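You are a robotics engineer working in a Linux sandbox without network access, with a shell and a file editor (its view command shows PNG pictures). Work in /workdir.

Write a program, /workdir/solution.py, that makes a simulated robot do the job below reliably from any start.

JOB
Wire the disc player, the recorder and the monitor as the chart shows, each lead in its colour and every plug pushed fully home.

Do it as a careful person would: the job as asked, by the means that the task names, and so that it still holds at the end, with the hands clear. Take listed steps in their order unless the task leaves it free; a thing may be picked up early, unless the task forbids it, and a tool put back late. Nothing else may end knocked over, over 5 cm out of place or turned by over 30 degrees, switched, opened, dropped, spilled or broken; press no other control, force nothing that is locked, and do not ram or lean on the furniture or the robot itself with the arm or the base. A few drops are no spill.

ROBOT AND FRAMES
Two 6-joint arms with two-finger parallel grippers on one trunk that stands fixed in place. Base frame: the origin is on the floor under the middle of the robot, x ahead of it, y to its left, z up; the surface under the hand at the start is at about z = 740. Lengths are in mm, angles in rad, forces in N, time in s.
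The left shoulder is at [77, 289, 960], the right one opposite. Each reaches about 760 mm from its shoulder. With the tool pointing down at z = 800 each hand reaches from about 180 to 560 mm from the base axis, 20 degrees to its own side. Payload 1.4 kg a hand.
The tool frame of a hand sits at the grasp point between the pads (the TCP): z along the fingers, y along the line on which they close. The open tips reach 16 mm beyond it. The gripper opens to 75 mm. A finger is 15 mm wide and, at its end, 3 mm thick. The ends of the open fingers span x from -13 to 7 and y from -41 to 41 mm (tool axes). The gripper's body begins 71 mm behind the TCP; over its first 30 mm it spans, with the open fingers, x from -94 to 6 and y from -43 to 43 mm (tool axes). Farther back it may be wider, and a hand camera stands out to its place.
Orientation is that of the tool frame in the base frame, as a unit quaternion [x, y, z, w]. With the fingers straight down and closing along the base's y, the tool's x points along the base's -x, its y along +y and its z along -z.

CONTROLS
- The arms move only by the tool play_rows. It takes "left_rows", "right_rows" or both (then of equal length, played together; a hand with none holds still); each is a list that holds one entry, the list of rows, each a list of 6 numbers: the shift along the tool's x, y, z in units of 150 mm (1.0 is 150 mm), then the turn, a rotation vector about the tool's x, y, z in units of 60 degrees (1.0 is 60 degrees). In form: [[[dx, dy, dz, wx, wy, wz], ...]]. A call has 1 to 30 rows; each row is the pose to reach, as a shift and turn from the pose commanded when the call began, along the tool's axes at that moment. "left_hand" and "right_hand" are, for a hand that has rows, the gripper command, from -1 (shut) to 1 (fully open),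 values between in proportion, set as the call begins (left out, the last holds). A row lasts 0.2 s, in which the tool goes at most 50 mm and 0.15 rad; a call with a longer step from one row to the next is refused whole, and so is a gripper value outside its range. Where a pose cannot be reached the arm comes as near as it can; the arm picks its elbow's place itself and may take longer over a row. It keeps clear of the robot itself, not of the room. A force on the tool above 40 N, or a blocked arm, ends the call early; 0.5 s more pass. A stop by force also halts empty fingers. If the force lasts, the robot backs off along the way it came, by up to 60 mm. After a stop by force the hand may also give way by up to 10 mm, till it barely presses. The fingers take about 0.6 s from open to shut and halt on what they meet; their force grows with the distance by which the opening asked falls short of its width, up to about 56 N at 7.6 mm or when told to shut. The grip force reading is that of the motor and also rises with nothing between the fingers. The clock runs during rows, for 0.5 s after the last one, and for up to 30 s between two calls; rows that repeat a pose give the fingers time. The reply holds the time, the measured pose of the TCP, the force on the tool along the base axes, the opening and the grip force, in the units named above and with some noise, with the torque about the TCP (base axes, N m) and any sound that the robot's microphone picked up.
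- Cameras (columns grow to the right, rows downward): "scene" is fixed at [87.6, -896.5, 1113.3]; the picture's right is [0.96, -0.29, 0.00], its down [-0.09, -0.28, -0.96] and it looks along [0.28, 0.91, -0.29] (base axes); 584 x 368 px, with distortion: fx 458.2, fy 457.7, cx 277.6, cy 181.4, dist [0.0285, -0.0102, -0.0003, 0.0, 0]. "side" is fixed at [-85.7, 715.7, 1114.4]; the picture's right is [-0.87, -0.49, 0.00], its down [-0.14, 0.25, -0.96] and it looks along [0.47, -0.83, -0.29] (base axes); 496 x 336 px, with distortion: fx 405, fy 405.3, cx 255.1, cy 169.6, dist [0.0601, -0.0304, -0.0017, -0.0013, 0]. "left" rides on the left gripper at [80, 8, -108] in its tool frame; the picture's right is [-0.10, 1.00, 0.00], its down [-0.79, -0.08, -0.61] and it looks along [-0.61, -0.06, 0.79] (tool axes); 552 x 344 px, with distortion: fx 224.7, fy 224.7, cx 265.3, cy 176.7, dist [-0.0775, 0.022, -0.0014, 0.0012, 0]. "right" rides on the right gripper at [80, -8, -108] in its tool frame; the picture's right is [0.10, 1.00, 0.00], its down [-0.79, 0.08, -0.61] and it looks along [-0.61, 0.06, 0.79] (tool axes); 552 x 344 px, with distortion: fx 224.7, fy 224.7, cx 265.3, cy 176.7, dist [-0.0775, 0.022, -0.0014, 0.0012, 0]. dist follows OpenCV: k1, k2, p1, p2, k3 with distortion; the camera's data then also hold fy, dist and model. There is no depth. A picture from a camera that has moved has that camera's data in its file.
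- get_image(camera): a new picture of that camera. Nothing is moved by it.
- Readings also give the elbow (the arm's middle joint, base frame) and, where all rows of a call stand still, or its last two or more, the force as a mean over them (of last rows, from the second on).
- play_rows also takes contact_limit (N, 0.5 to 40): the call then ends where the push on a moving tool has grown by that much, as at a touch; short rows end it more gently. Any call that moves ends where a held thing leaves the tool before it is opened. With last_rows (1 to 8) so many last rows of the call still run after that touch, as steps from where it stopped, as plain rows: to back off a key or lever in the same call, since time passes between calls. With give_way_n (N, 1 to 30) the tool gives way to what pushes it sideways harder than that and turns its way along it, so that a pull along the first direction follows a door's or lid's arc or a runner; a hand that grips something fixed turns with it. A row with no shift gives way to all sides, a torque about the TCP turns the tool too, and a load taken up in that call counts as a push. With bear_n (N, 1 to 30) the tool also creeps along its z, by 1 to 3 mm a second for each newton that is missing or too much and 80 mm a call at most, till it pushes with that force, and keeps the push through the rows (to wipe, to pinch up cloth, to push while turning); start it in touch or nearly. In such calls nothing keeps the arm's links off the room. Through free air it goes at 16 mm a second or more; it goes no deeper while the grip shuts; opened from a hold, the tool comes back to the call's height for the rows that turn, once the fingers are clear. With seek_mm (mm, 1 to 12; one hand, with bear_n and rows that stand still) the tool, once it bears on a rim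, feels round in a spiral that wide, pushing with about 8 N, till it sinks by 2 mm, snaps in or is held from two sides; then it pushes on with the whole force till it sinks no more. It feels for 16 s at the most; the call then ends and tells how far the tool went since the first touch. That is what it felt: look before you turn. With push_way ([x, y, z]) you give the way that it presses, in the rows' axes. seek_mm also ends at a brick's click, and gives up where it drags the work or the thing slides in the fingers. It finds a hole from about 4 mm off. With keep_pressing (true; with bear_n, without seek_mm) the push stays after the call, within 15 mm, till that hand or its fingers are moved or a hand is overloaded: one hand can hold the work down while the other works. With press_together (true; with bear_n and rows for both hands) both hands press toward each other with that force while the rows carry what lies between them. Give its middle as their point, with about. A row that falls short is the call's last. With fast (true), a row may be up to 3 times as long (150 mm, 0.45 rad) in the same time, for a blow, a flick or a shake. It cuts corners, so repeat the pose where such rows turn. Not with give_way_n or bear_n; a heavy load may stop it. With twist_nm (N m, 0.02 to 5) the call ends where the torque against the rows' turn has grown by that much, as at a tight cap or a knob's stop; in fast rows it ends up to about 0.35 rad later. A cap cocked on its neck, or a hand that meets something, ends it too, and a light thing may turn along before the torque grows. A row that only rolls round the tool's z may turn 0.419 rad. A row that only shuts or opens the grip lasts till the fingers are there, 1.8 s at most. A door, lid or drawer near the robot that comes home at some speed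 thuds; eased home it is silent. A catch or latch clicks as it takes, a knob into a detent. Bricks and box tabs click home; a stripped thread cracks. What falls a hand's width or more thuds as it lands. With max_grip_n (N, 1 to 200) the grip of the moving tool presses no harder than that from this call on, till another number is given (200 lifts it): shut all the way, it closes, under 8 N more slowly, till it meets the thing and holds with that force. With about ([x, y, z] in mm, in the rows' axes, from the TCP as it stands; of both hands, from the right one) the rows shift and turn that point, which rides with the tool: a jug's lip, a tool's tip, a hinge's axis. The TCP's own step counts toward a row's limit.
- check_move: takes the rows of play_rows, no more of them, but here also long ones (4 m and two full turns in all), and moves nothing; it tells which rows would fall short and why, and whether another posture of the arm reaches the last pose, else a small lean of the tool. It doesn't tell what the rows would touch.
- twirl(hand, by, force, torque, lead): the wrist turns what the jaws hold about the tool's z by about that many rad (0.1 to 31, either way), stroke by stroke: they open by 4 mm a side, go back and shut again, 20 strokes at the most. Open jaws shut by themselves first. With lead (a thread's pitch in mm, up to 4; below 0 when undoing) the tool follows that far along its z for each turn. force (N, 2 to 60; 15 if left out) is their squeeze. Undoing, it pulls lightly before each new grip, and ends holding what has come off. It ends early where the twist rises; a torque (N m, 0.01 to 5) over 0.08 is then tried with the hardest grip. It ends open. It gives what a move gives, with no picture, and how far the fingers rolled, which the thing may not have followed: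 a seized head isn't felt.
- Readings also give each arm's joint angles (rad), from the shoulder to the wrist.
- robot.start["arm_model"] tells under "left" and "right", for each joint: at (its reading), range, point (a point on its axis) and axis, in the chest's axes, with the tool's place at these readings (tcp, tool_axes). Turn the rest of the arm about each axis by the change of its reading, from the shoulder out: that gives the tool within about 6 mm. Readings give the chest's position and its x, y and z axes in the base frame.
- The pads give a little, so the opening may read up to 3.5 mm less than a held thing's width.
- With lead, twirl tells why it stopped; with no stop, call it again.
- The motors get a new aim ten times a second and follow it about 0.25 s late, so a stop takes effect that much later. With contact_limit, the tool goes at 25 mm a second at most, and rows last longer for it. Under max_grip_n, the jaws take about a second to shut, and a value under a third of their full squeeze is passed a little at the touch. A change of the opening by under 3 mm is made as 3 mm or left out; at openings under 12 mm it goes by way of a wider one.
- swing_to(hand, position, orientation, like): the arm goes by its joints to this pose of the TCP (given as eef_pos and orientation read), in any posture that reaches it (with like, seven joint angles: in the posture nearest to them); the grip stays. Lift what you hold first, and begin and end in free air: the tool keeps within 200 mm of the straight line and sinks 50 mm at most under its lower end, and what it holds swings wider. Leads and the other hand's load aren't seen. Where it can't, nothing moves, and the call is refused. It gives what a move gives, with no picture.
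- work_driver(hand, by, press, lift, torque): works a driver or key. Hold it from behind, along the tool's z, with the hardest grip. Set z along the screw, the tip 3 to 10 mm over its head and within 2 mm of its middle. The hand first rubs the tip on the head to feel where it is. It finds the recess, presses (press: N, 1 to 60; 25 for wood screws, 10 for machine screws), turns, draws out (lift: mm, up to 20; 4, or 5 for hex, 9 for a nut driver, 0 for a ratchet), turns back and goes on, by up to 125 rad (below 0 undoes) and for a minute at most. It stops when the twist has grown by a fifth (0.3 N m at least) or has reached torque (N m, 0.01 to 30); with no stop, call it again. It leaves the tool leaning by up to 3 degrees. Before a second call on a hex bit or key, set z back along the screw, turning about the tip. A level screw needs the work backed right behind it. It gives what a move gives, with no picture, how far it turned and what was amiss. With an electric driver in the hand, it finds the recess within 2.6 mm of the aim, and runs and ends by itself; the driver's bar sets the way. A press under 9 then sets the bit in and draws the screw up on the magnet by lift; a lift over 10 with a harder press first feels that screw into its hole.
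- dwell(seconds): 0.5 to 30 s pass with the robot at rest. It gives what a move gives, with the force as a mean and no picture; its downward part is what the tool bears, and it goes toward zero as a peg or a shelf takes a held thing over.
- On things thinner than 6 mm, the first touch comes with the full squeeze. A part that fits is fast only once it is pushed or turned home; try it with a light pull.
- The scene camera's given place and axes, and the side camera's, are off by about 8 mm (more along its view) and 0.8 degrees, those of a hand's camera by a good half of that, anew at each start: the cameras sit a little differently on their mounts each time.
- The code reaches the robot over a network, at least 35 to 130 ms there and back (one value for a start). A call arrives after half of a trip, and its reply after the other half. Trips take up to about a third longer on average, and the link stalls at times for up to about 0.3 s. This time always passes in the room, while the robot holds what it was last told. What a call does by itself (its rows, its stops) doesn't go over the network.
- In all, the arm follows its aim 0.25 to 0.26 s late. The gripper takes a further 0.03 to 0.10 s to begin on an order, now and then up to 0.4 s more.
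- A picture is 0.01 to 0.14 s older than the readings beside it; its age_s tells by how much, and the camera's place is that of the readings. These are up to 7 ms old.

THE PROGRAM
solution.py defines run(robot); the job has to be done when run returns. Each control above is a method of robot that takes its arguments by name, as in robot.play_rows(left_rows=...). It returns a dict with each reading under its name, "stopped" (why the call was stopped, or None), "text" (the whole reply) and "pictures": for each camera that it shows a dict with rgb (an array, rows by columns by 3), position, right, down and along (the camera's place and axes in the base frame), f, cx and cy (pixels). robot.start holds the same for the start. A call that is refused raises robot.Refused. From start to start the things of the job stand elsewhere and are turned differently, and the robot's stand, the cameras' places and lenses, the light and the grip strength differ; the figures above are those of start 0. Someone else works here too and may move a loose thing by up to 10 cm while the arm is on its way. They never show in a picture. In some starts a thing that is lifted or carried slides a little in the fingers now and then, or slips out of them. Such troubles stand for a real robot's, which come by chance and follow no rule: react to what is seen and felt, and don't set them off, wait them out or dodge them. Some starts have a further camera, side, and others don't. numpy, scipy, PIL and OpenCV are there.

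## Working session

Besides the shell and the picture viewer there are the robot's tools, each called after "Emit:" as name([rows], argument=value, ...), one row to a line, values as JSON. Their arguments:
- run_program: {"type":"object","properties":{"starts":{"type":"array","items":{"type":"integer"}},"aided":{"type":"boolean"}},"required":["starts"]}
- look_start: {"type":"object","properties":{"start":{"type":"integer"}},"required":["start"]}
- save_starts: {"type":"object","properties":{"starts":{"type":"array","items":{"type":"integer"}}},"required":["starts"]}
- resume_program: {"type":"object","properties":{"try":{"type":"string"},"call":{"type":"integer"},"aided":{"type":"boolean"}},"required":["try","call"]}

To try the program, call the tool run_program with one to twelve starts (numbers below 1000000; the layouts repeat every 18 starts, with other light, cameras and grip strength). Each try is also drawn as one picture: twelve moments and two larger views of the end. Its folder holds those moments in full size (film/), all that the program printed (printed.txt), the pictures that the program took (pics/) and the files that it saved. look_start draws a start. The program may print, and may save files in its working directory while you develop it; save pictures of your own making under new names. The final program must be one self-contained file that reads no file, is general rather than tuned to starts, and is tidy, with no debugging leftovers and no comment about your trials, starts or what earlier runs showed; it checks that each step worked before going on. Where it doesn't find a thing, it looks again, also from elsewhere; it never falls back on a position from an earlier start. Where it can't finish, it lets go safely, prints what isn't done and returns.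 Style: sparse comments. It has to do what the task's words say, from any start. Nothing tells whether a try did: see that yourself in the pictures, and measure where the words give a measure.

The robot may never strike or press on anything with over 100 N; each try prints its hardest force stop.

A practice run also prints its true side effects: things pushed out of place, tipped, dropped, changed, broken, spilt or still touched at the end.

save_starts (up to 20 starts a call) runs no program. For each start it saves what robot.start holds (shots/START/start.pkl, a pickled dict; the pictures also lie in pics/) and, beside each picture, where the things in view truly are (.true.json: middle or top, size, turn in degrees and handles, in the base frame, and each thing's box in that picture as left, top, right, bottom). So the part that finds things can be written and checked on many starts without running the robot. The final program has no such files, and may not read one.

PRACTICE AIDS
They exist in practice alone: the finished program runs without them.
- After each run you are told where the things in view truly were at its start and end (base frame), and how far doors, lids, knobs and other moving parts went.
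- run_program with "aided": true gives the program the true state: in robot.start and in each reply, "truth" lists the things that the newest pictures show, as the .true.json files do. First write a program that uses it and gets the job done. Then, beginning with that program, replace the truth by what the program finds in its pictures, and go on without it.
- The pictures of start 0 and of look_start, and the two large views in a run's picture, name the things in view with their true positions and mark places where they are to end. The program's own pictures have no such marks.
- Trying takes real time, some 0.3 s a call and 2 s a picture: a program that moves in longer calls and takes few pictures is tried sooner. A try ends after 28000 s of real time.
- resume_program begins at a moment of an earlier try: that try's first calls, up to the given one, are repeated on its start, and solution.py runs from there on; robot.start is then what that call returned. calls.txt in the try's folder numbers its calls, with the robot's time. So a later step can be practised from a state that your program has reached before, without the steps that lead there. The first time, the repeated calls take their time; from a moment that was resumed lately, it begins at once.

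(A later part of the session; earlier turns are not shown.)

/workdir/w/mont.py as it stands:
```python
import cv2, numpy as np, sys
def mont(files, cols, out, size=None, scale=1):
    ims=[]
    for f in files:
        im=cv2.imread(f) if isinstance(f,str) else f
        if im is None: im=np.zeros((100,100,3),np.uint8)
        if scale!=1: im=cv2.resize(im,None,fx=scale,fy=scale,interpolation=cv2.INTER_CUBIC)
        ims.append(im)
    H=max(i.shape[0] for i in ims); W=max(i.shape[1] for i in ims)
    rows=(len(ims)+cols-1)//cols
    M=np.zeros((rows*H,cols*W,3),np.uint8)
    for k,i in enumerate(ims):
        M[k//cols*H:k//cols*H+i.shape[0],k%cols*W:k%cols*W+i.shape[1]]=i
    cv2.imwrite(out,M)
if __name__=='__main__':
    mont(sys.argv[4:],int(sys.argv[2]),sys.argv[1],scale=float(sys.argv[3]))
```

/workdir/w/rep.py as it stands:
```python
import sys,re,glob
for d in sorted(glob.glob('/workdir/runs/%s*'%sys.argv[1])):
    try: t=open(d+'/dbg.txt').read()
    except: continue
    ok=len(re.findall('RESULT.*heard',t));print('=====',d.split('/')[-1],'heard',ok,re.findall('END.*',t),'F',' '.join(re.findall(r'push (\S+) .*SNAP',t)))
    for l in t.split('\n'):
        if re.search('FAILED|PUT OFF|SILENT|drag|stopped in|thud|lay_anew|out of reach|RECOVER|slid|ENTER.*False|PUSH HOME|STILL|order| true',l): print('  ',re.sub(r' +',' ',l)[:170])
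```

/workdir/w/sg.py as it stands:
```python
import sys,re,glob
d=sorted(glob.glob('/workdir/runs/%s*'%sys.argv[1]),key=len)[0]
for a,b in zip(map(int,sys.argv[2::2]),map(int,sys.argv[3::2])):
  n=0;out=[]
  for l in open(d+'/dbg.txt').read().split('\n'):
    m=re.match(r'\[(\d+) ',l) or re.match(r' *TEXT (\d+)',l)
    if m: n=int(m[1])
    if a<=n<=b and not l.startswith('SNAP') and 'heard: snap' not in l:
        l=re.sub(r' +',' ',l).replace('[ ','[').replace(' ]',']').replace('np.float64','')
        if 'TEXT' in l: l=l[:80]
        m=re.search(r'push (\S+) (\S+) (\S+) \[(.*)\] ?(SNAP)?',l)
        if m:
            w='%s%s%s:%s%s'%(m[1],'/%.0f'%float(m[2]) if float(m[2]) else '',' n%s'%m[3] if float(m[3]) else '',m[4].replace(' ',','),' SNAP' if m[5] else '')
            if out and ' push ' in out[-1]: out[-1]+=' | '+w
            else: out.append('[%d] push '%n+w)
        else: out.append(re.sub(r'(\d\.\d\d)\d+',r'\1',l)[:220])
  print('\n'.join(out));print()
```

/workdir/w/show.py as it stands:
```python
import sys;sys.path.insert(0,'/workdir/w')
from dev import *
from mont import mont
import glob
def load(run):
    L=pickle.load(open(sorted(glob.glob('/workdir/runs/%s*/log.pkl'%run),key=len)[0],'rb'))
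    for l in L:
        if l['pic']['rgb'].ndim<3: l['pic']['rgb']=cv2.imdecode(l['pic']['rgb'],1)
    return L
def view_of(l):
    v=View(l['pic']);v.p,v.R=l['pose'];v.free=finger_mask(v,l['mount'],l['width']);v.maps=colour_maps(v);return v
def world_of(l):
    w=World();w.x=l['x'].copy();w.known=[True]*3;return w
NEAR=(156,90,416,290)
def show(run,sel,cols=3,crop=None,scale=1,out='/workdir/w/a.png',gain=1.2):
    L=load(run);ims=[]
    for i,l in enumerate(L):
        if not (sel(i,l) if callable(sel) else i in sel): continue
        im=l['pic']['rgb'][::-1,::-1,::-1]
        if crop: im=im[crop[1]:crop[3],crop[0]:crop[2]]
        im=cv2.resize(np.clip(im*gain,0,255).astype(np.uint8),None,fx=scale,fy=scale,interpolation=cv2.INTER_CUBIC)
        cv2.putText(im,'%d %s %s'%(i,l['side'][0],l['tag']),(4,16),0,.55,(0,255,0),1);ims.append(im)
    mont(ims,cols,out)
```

View /workdir/w/a.png

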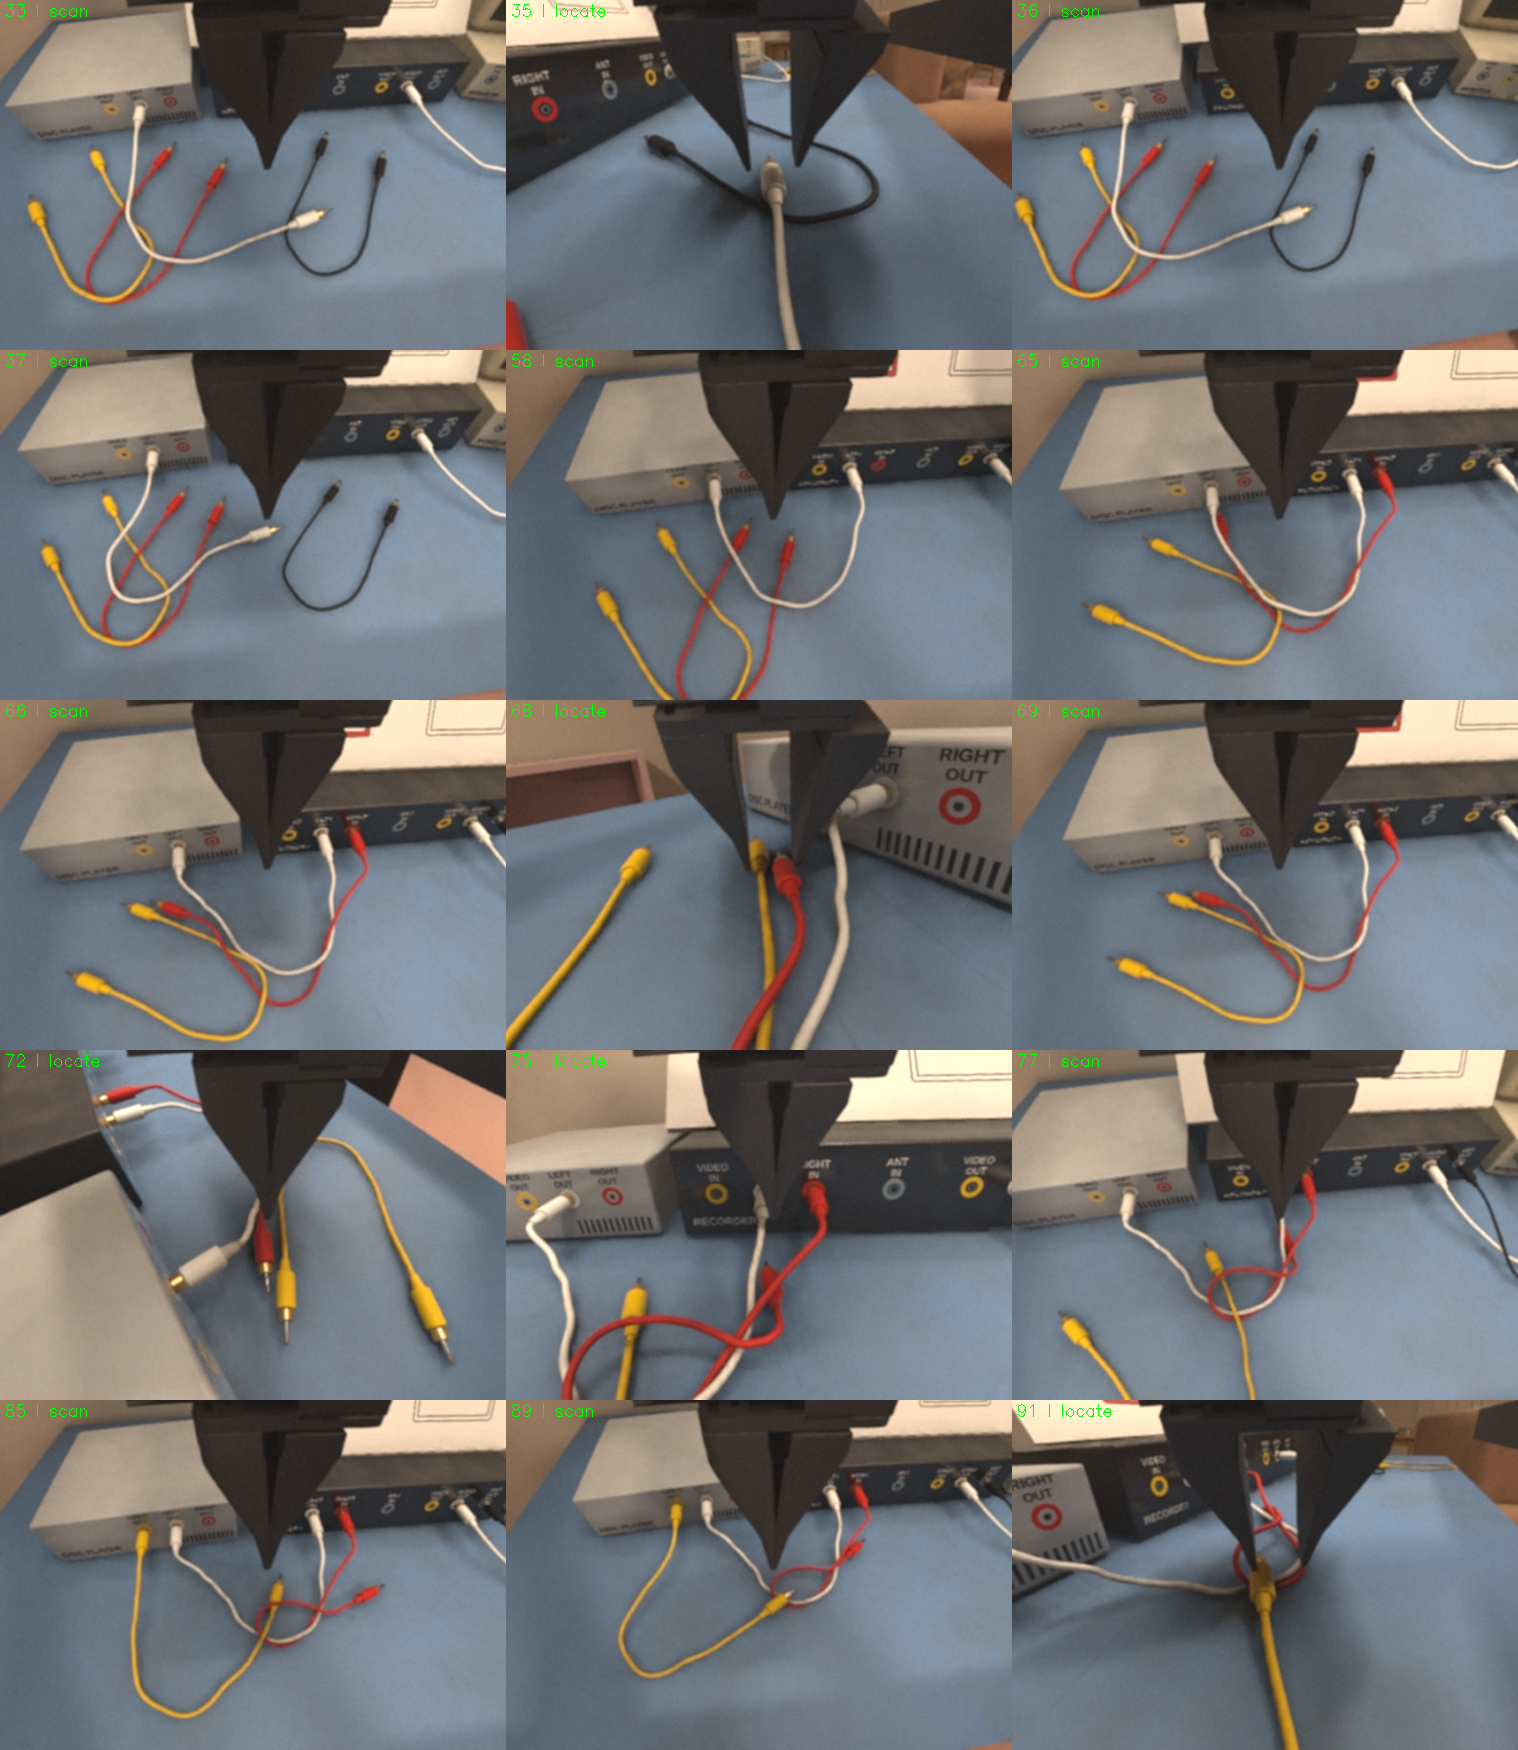

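Emit:
run_program(starts=[67,18,19,21,22,23], aided=true)

```text
start 67: the program ran to its end; ended at 937 s after 524 calls; force stops 0; side effects: none; picture: runs/051_start67/film.png
truly, at the start (base frame, mm): yellow lead middle [261.0, 393.0, 743.0]; yellow plug middle [370.0, 424.0, 746.0], turned -95.0 degrees; yellow plug middle [363.0, 344.0, 746.0], turned -95.0 degrees; white lead middle [254.0, 123.0, 746.0]; white plug middle [355.0, 165.0, 747.0], turned -88.0 degrees; white plug middle [356.0, 85.0, 747.0], turned -89.0 degrees; red lead middle [332.0, 179.0, 744.0]; red plug middle [427.0, 242.0, 746.0], turned -78.0 degrees; red plug middle [441.0, 165.0, 746.0], turned -75.0 degrees; black lead middle [334.0, 88.0, 744.0]; black plug middle [441.0, 77.0, 746.0], turned -114.0 degrees; black plug middle [404.0, 8.0, 746.0], turned -118.0 degrees; yellow lead middle [295.0, -242.0, 743.0]; yellow plug middle [407.0, -250.0, 746.0], turned -115.0 degrees; yellow plug middle [373.0, -323.0, 746.0], turned -115.0 degrees; white lead middle [314.0, -117.0, 743.0]
truly, at the end (base frame, mm): yellow lead middle [393.0, 304.0, 765.0]; yellow plug middle [493.0, 389.0, 785.0], turned -86.0 degrees; yellow plug middle [486.0, 220.0, 785.0], turned -90.0 degrees; white lead middle [399.0, 266.0, 763.0]; white plug middle [495.0, 349.0, 785.0], turned -86.0 degrees; white plug middle [486.0, 180.0, 785.0], turned -90.0 degrees; red lead middle [417.0, 194.0, 759.0]; red plug middle [498.0, 308.0, 785.0], turned -86.0 degrees; red plug middle [486.0, 140.0, 785.0], turned -90.0 degrees; black lead middle [380.0, -113.0, 764.0]; black plug middle [484.0, -75.0, 785.0], turned -90.0 degrees; black plug middle [463.0, -175.0, 785.0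], turned -91.0 degrees; yellow lead middle [391.0, -99.0, 766.0]; yellow plug middle [486.0, 10.0, 785.0], turned -89.0 degrees; yellow plug middle [464.0, -217.0, 785.0], turned -92.0 degrees; white lead middle [399.0, -134.0, 761.0]
Put off: a black plug lies out of reach
Trying again: a black lead was missed
Trying again: a black lead was missed

start 18: the program ran to its end; ended at 985 s after 575 calls; force stops 0; side effects: none; picture: runs/051_start18/film.png
truly, at the start (base frame, mm): yellow lead middle [302.0, 311.0, 743.0]; yellow plug middle [411.0, 338.0, 746.0], turned -97.0 degrees; yellow plug middle [401.0, 259.0, 746.0], turned -97.0 degrees; white lead middle [298.0, -35.0, 744.0]; white plug middle [397.0, -16.0, 746.0], turned -108.0 degrees; white plug middle [394.0, -103.0, 746.0], turned -107.0 degrees; red lead middle [313.0, 193.0, 743.0]; red plug middle [421.0, 224.0, 746.0], turned -95.0 degrees; red plug middle [414.0, 144.0, 746.0], turned -95.0 degrees; black lead middle [336.0, -97.0, 743.0]; black plug middle [440.0, -71.0, 746.0], turned -98.0 degrees; black plug middle [429.0, -151.0, 746.0], turned -98.0 degrees; yellow lead middle [332.0, -415.0, 743.0]; yellow plug middle [437.0, -374.0, 746.0], turned -90.0 degrees; yellow plug middle [437.0, -454.0, 746.0], turned -90.0 degrees; white lead middle [283.0, -183.0, 743.0]
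truly, at the end (base frame, mm): yellow lead middle [387.0, 186.0, 765.0]; yellow plug middle [463.0, 291.0, 785.0], turned -84.0 degrees; yellow plug middle [496.0, 105.0, 785.0], turned -86.0 degrees; white lead middle [394.0, 147.0, 768.0]; white plug middle [467.0, 251.0, 785.0], turned -84.0 degrees; white plug middle [500.0, 65.0, 785.0], turned -86.0 degrees; red lead middle [395.0, 109.0, 762.0]; red plug middle [470.0, 212.0, 785.0], turned -84.0 degrees; red plug middle [503.0, 25.0, 785.0], turned -86.0 degrees; black lead middle [411.0, -233.0, 763.0]; black plug middle [516.0, -190.0, 785.0], turned -86.0 degrees; black plug middle [496.0, -281.0, 785.0], turned -92.0 degrees; yellow lead middle [415.0, -210.0, 769.0]; yellow plug middle [511.0, -105.0, 785.0], turned -85.0 degrees; yellow plug middle [497.0, -323.0, 785.0], turned -93.0 degrees; white lead middle [479.0, -270.0, 781.0]
Trying again: a cable lay beside a white plug
Trying again: a cable lay beside a yellow plug
Trying again: a cable lay beside a yellow plug
Trying again: a cable lay beside a yellow plug

start 19: the program ran to its end; ended at 802 s after 460 calls; force stops 0; side effects: none; picture: runs/051_start19/film.png
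truly, at the start (base frame, mm): yellow lead middle [235.0, 224.0, 743.0]; yellow plug middle [332.0, 280.0, 746.0], turned -81.0 degrees; yellow plug middle [345.0, 201.0, 746.0], turned -81.0 degrees; white lead middle [279.0, 24.0, 743.0]; white plug middle [388.0, 11.0, 746.0], turned -118.0 degrees; white plug middle [350.0, -59.0, 746.0], turned -118.0 degrees; red lead middle [319.0, 135.0, 743.0]; red plug middle [427.0, 165.0, 746.0], turned -95.0 degrees; red plug middle [420.0, 85.0, 746.0], turned -95.0 degrees; black lead middle [294.0, -96.0, 743.0]; black plug middle [399.0, -112.0, 746.0], turned -120.0 degrees; black plug middle [359.0, -181.0, 746.0], turned -120.0 degrees; yellow lead middle [270.0, -461.0, 743.0]; yellow plug middle [360.0, -394.0, 746.0], turned -74.0 degrees; yellow plug middle [382.0, -471.0, 746.0], turned -74.0 degrees; white lead middle [289.0, -268.0, 743.0]
truly, at the end (base frame, mm): yellow lead middle [370.0, 166.0, 767.0]; yellow plug middle [477.0, 248.0, 785.0], turned -92.0 degrees; yellow plug middle [452.0, 72.0, 785.0], turned -91.0 degrees; white lead middle [373.0, 122.0, 766.0]; white plug middle [475.0, 207.0, 785.0], turned -91.0 degrees; white plug middle [452.0, 32.0, 785.0], turned -90.0 degrees; red lead middle [376.0, 98.0, 762.0]; red plug middle [474.0, 168.0, 785.0], turned -92.0 degrees; red plug middle [452.0, -8.0, 785.0], turned -90.0 degrees; black lead middle [373.0, -285.0, 763.0]; black plug middle [449.0, -223.0, 785.0], turned -90.0 degrees; black plug middle [484.0, -325.0, 785.0], turned -90.0 degrees; yellow lead middle [383.0, -256.0, 771.0]; yellow plug middle [452.0, -139.0, 785.0], turned -90.0 degrees; yellow plug middle [486.0, -367.0, 785.0], turned -91.0 degrees; white lead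 middle [390.0, -297.0, 767.0]

start 21: the program ran to its end; ended at 754 s after 459 calls; force stops 0; side effects: none; picture: runs/051_start21/film.png
truly, at the start (base frame, mm): yellow lead middle [323.0, 314.0, 743.0]; yellow plug middle [433.0, 338.0, 746.0], turned -99.0 degrees; yellow plug middle [421.0, 259.0, 746.0], turned -99.0 degrees; white lead middle [309.0, 34.0, 743.0]; white plug middle [414.0, 64.0, 746.0], turned -96.0 degrees; white plug middle [407.0, -15.0, 746.0], turned -95.0 degrees; red lead middle [265.0, 132.0, 744.0]; red plug middle [376.0, 112.0, 746.0], turned -121.0 degrees; red plug middle [333.0, 45.0, 747.0], turned -121.0 degrees; black lead middle [281.0, -59.0, 743.0]; black plug middle [388.0, -65.0, 746.0], turned -115.0 degrees; black plug middle [354.0, -137.0, 746.0], turned -115.0 degrees; yellow lead middle [267.0, -389.0, 743.0]; yellow plug middle [369.0, -340.0, 746.0], turned -85.0 degrees; yellow plug middle [375.0, -420.0, 746.0], turned -85.0 degrees; white lead middle [343.0, -197.0, 743.0]
truly, at the end (base frame, mm): yellow lead middle [395.0, 206.0, 763.0]; yellow plug middle [494.0, 290.0, 785.0], turned -91.0 degrees; yellow plug middle [486.0, 120.0, 785.0], turned -90.0 degrees; white lead middle [398.0, 165.0, 766.0]; white plug middle [493.0, 250.0, 785.0], turned -91.0 degrees; white plug middle [486.0, 80.0, 785.0], turned -90.0 degrees; red lead middle [397.0, 122.0, 760.0]; red plug middle [492.0, 210.0, 785.0], turned -91.0 degrees; red plug middle [485.0, 40.0, 785.0], turned -90.0 degrees; black lead middle [388.0, -225.0, 763.0]; black plug middle [483.0, -175.0, 785.0], turned -90.0 degrees; black plug middle [484.0, -275.0, 785.0], turned -90.0 degrees; yellow lead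 middle [399.0, -201.0, 771.0]; yellow plug middle [486.0, -90.0, 785.0], turned -89.0 degrees; yellow plug middle [486.0, -317.0, 785.0], turned -91.0 degrees; white lead middle [406.0, -243.0, 766.0]

start 22: the program ran to its end; ended at 815 s after 462 calls; force stops 0; side effects: none; picture: runs/051_start22/film.png
truly, at the start (base frame, mm): yellow lead middle [244.0, 364.0, 743.0]; yellow plug middle [337.0, 427.0, 746.0], turned -77.0 degrees; yellow plug middle [355.0, 349.0, 746.0], turned -77.0 degrees; white lead middle [241.0, 61.0, 743.0]; white plug middle [347.0, 88.0, 747.0], turned -97.0 degrees; white plug middle [337.0, 8.0, 746.0], turned -97.0 degrees; red lead middle [285.0, 204.0, 743.0]; red plug middle [361.0, 287.0, 746.0], turned -63.0 degrees; red plug middle [397.0, 216.0, 746.0], turned -63.0 degrees; black lead middle [349.0, 118.0, 743.0]; black plug middle [456.0, 123.0, 746.0], turned -109.0 degrees; black plug middle [430.0, 47.0, 746.0], turned -109.0 degrees; yellow lead middle [266.0, -244.0, 743.0]; yellow plug middle [377.0, -226.0, 746.0], turned -102.0 degrees; yellow plug middle [361.0, -304.0, 746.0], turned -102.0 degrees; white lead middle [234.0, -81.0, 743.0]
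truly, at the end (base frame, mm): yellow lead middle [378.0, 296.0, 766.0]; yellow plug middle [460.0, 388.0, 785.0], turned -82.0 degrees; yellow plug middle [490.0, 226.0, 785.0], turned -91.0 degrees; white lead middle [431.0, 289.0, 822.0]; white plug middle [464.0, 348.0, 785.0], turned 99.0 degrees; white plug middle [489.0, 187.0, 785.0], turned -91.0 degrees; red lead middle [383.0, 221.0, 763.0]; red plug middle [470.0, 309.0, 785.0], turned -82.0 degrees; red plug middle [488.0, 146.0, 785.0], turned -91.0 degrees; black lead middle [391.0, -123.0, 766.0]; black plug middle [482.0, -68.0, 786.0], turned -91.0 degrees; black plug middle [492.0, -176.0, 784.0], turned -94.0 degrees; yellow lead middle [406.0, -98.0, 764.0]; yellow plug middle [486.0, 16.0, 785.0], turned -90.0 degrees; yellow plug middle [492.0, -218.0, 785.0], turned -94.0 degrees; white lead middle [409.0, -139.0, 768.0]

start 23: the program ran to its end; ended at 901 s after 519 calls; force stops 1, the hardest at 40 N; side effects: none; picture: runs/051_start23/film.png
truly, at the start (base frame, mm): yellow lead middle [384.0, 371.0, 743.0]; yellow plug middle [497.0, 373.0, 746.0], turned -110.0 degrees; yellow plug middle [470.0, 298.0, 746.0], turned -110.0 degrees; white lead middle [399.0, 49.0, 743.0]; white plug middle [506.0, 72.0, 746.0], turned -99.0 degrees; white plug middle [493.0, -7.0, 746.0], turned -99.0 degrees; red lead middle [275.0, 56.0, 743.0]; red plug middle [361.0, 127.0, 746.0], turned -71.0 degrees; red plug middle [387.0, 52.0, 747.0], turned -71.0 degrees; black lead middle [363.0, -202.0, 744.0]; black plug middle [455.0, -149.0, 746.0], turned -84.0 degrees; black plug middle [468.0, -229.0, 746.0], turned -80.0 degrees; yellow lead middle [358.0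, -391.0, 743.0]; yellow plug middle [468.0, -368.0, 746.0], turned -99.0 degrees; yellow plug middle [456.0, -447.0, 746.0], turned -99.0 degrees; white lead middle [347.0, -217.0, 743.0]
truly, at the end (base frame, mm): yellow lead middle [440.0, 204.0, 765.0]; yellow plug middle [536.0, 290.0, 785.0], turned -90.0 degrees; yellow plug middle [536.0, 120.0, 785.0], turned -90.0 degrees; white lead middle [444.0, 162.0, 764.0]; white plug middle [535.0, 250.0, 785.0], turned -90.0 degrees; white plug middle [536.0, 80.0, 785.0], turned -90.0 degrees; red lead middle [441.0, 123.0, 763.0]; red plug middle [536.0, 210.0, 785.0], turned -90.0 degrees; red plug middle [536.0, 40.0, 785.0], turned -90.0 degrees; black lead middle [446.0, -205.0, 760.0]; black plug middle [534.0, -175.0, 785.0], turned -91.0 degrees; black plug middle [523.0, -276.0, 785.0], turned -93.0 degrees; yellow lead middle [450.0, -206.0, 764.0]; yellow plug middle [536.0, -90.0, 785.0], turned -90.0 degrees; yellow plug middle [523.0, -318.0, 785.0], turned -92.0 degrees; white lead middle [452.0, -235.0, 762.0]
Trying again: a white plug had moved
Trying again: the fingers did not get down beside a yellow lead
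Trying again: a cable caught
Trying again: a cable caught
Trying again: a cable caught
```

```bash
cd /workdir/w && sed -i "s/|STILL|order| true/|STILL/; s/|drag|/|/" rep.py && python3 rep.py 051 | cut -c1-190; python3 depth.py 051
```

```text
===== 051_start18 heard 12 ['END t 1373 calls 575'] F 11 11 11 11 9 11 11 11 15 11 15 11
   [269 #65] FAILED a cable lay beside a white plug
   [274 #66] next lay_anew <white 336 97 -55° w2.18> <white 312 136 -60° w0.00> left [0. 0.] (<white 273 205 -61° w0.00>, <white 296 166 -56° w0.00>)
   [435 #94] ENTER yellow (1, 'VIDEO OUT') (0, 0) -5.3 False
   [458 #98] RECOVER 1 True (np.float64(515.7290846950103), np.float64(105.36602193630739), np.float64(0.08075604049274047), np.float64(785.6694446095388))
   [458 #98] RECOVER 2 True (np.float64(520.3222809201202), np.float64(-281.6924012837674), np.float64(-0.031442151866554344), np.float64(785.6721773483179))
   [463 #100] FAILED a cable lay beside a yellow plug
   [468 #101] next lay_anew <yellow 371 -280 -72° w1.55> <yellow 348 -208 -67° w0.00> right [ 0. 28.] (<yellow 316 -135 -63° w0.00>, <yellow 344 -205 -69° w0.00>)
   [486 #104] FAILED a cable lay beside a yellow plug
   [497 #107] FAILED a cable lay beside a yellow plug
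   [502 #108] next lay_anew <yellow 346 -209 -71° w1.55> <yellow 334 -165 -76° w0.00> right [0. 0.] (<yellow 324 -121 -78° w0.00>, <yellow 335 -165 -72° w0.00>)
   [513 #109] next lay_anew <yellow 329 -175 -85° w1.55> False right [0. 0.] (<yellow 365 -123 0° w0.00>, <yellow 365 -123 0° w0.00>)
===== 051_start19 heard 12 ['END t 1072 calls 460'] F 13 11 11 9 11 11 9 13 11 11 15 11
===== 051_start21 heard 12 ['END t 1071 calls 459'] F 13 11 9 13 9 11 13 9 13 11 11 11
===== 051_start22 heard 12 ['END t 1163 calls 462'] F 11 13 15 11 13 13 9 11 11 11 11 11
   [298 #66] ENTER yellow (2, 'VIDEO IN') (0, 0) -2.4 False
    TEXT 319 None ["right hand out of reach, approached as far as the arm can: row 2 (row 2: the arm would meet the robot's body; short by 18.0 mm and 0.017 rad)"]
===== 051_start23 heard 12 ['END t 1308 calls 519'] F 9 13 13 11 9 11 11 9 13 13 13 11
   [126 #31] ENTER white (0, 'LEFT OUT') (0, 0) -2.6 False
    TEXT 153 stopped in row 2 (left hand): the force on the tool passed its limit at 40 N (the readings are from after the stop); the commanded pose is now the measured one 
   [182 #44] FAILED a white plug had moved
   [417 #96] FAILED the fingers did not get down beside a yellow lead
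   [422 #97] next lay_anew <yellow 450 -370 -74° w1.12> <yellow 435 -317 -65° w0.00> right [ 0. 28.] (<yellow 323 -341 6° w0.00>, <yellow 378 -344 -3° w0.00>)
   [427 #97] FAILED a cable caught
   [434 #99] next lay_anew <yellow 481 -348 -43° w1.12> <yellow 423 -300 -37° w0.00> right [ 0. 28.] (<yellow 420 -185 -74° w0.00>, <yellow 438 -259 -79° w0.00>)
   [439 #99] FAILED a cable caught
   [444 #100] next lay_anew <yellow 484 -344 -54° w1.12> <yellow 456 -308 -48° w0.00> right [ 0. 28.] (<yellow 476 -194 -91° w0.00>, <yellow 472 -240 -96° w0.00>)
   [451 #100] FAILED a cable caught
   [456 #101] next lay_anew <yellow 490 -287 -67° w1.12> <yellow 477 -244 -73° w0.00> right [ 0. 28.] (<yellow 447 -211 -57° w0.00>, <yellow 471 -249 -51° w0.00>)
===== 051_start67 heard 12 ['END t 1351 calls 524'] F 11 13 13 13 13 11 11 9 11 13 11 13
   [84 #24] ENTER white (2, 'AUDIO IN') (0, 0) -1.9 False
   [229 #54] ENTER red (1, 'RIGHT IN') (0, 0) -6.8 False
   [356 #79] PUT OFF a black plug lies out of reach
   [439 #99] next lay_anew <black 472 127 23° w1.34> <black 427 96 66° w0.00> left [180. 0.] (<black 381 -10 94° w0.00>, <black 407 38 51° w0.00>)
   [445 #99] FAILED a black lead was missed
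   [452 #100] next lay_anew <black 479 129 38° w1.34> <black 427 74 64° w0.00> left [180. 0.] (<black 377 -29 78° w0.00>, <black 415 36 52° w0.00>)
   [457 #100] FAILED a black lead was missed
   [464 #101] next lay_anew <black 477 122 39° w1.34> <black 422 59 70° w0.00> left [180. 0.] (<black 383 -49 86° w0.00>, <black 419 26 54° w0.00>)
051_start18 [[0, 0, -1], [-1, 0, 0, 0, 0], [-1, 1]]
051_start19 [[0, 0, 0], [0, 0, 0, 0, -3], [-1, 1]]
051_start21 [[0, 0, 0], [0, 0, -1, 0, -3], [-1, 1]]
051_start22 [[1, -1, 0], [0, 0, 0, 0, -3], [-1, 1]]
051_start23 [[0, -1, 0], [0, 0, 0, 0, -2], [-1, 1]]
051_start67 [[1, 0, 0], [0, 0, 0, 0, -2], [-1, 1]]
```

```bash
cd /workdir/w && python3 sg.py 051_start23 104 185 | cut -c1-190; python3 -c "
from show import *
a=load('051_start22');b=load('051_start18');print(len(a),len(b))
ims=[l['pic']['rgb'][::-1,::-1,::-1] for l in (a[-5],a[-2],a[-1],b[-5],b[-4],b[-2])]
mont(ims,3,'a.png')"
```

```text
[104 #28] held [-0.6 0.4 12.5] 11.5
[105 #28] move left [474.9 57.6 782.9] err [-0.2 3.6 -6.9]
[113 #29] tip 0.5
[121 #31] aim [-7.6 0.7 -1.4] [-4.2 0.3 2.1] [-3.8 -1.7 0.3] [-2.2 -0.7 0.4]
[123] push 3:-1.9,-0.5,-2.4 | 7:-2.6,-0.3,-3.1
[125 #31] drag [-1.8 0.3 -9.8]
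[126 #31] true [522.0, 249.0, 775.0] tilt -1 yaw 0.0
[126 #31] ENTER white (0, 'LEFT OUT') (0, 0) -2.6 False
[133 #33] aim [-7.1 0.2 1.4] [-5.8 -0.5 -0.4]
[135] push 3:2.9,1.,-3.2 | 7:7.1,0.,-3.4
[136 #33] ENTER white (0, 'LEFT OUT') (0, 2.2) 7.1 True
[137] push 9/0 n-0.10:9.2,0.1,-3.5 | 11/2 n-0.10:10.7,-0.1,-2.6 | 13/4 n-0.10:13.1,-0.3,-2.6 SNAP
[140 #33] RESULT (0, 'LEFT OUT') heard
[146 #35] refind [<white 461 83 -27° w0.74>, <white 433 -210 -5° w0.48>]
[146 #35] next connect <white 461 83 -27° w1.74> False left [0. 28.] ((1, 'LEFT IN'),)
[148 #36] seen [<white 462 83 -28° w0.66>]
[148 #36] shift [0. 0. 0.]
[151 #37] seen [<white 465 81 -28° w0.39>]
[151 #37] fouling 0
 TEXT 153 stopped in row 2 (left hand): the force on the tool passed its limit a
[153 #37] held [-0.2 -0.4 12.3] 11.5
[157 #38] tip -1.75
[164 #40] aim [-9.7 -0.2 -2.] [-2.5 -0.1 2.6] [-3.5 0.5 0.2]
[166] push 3:2.,0.1,-0.3 | 7:6.3,-0.7,-0.3
[167 #40] ENTER white (1, 'LEFT IN') (0, 0) 6.3 True
[168] push 9 n-0.10:8.8,-0.8,-0.1 | 11 n-0.10:11.8,-1.,-1.1 SNAP
[170 #40] RESULT (1, 'LEFT IN') heard
[174 #41] order [('white', 1), ('yellow', 0), ('black', 1), ('yellow', 1)] 2.46 []
[174 #41] ==== lead white ((1, 'AUDIO OUT'), (2, 'AUDIO IN')) t 438
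[177 #42] refind [<white 434 -208 -11° w0.68>, <white 414 -284 -12° w0.64>]
[177 #42] next connect <white 414 -284 -12° w1.84> False right [0. 28.] ((2, 'AUDIO IN'),)
[179 #43] seen [<white 413 -284 -10° w0.63>]
[179 #43] shift [0. 0. 0.]
[182 #44] seen [<white 422 -285 -9° w0.39>]
[182 #44] FAILED a white plug had moved

103 124
```

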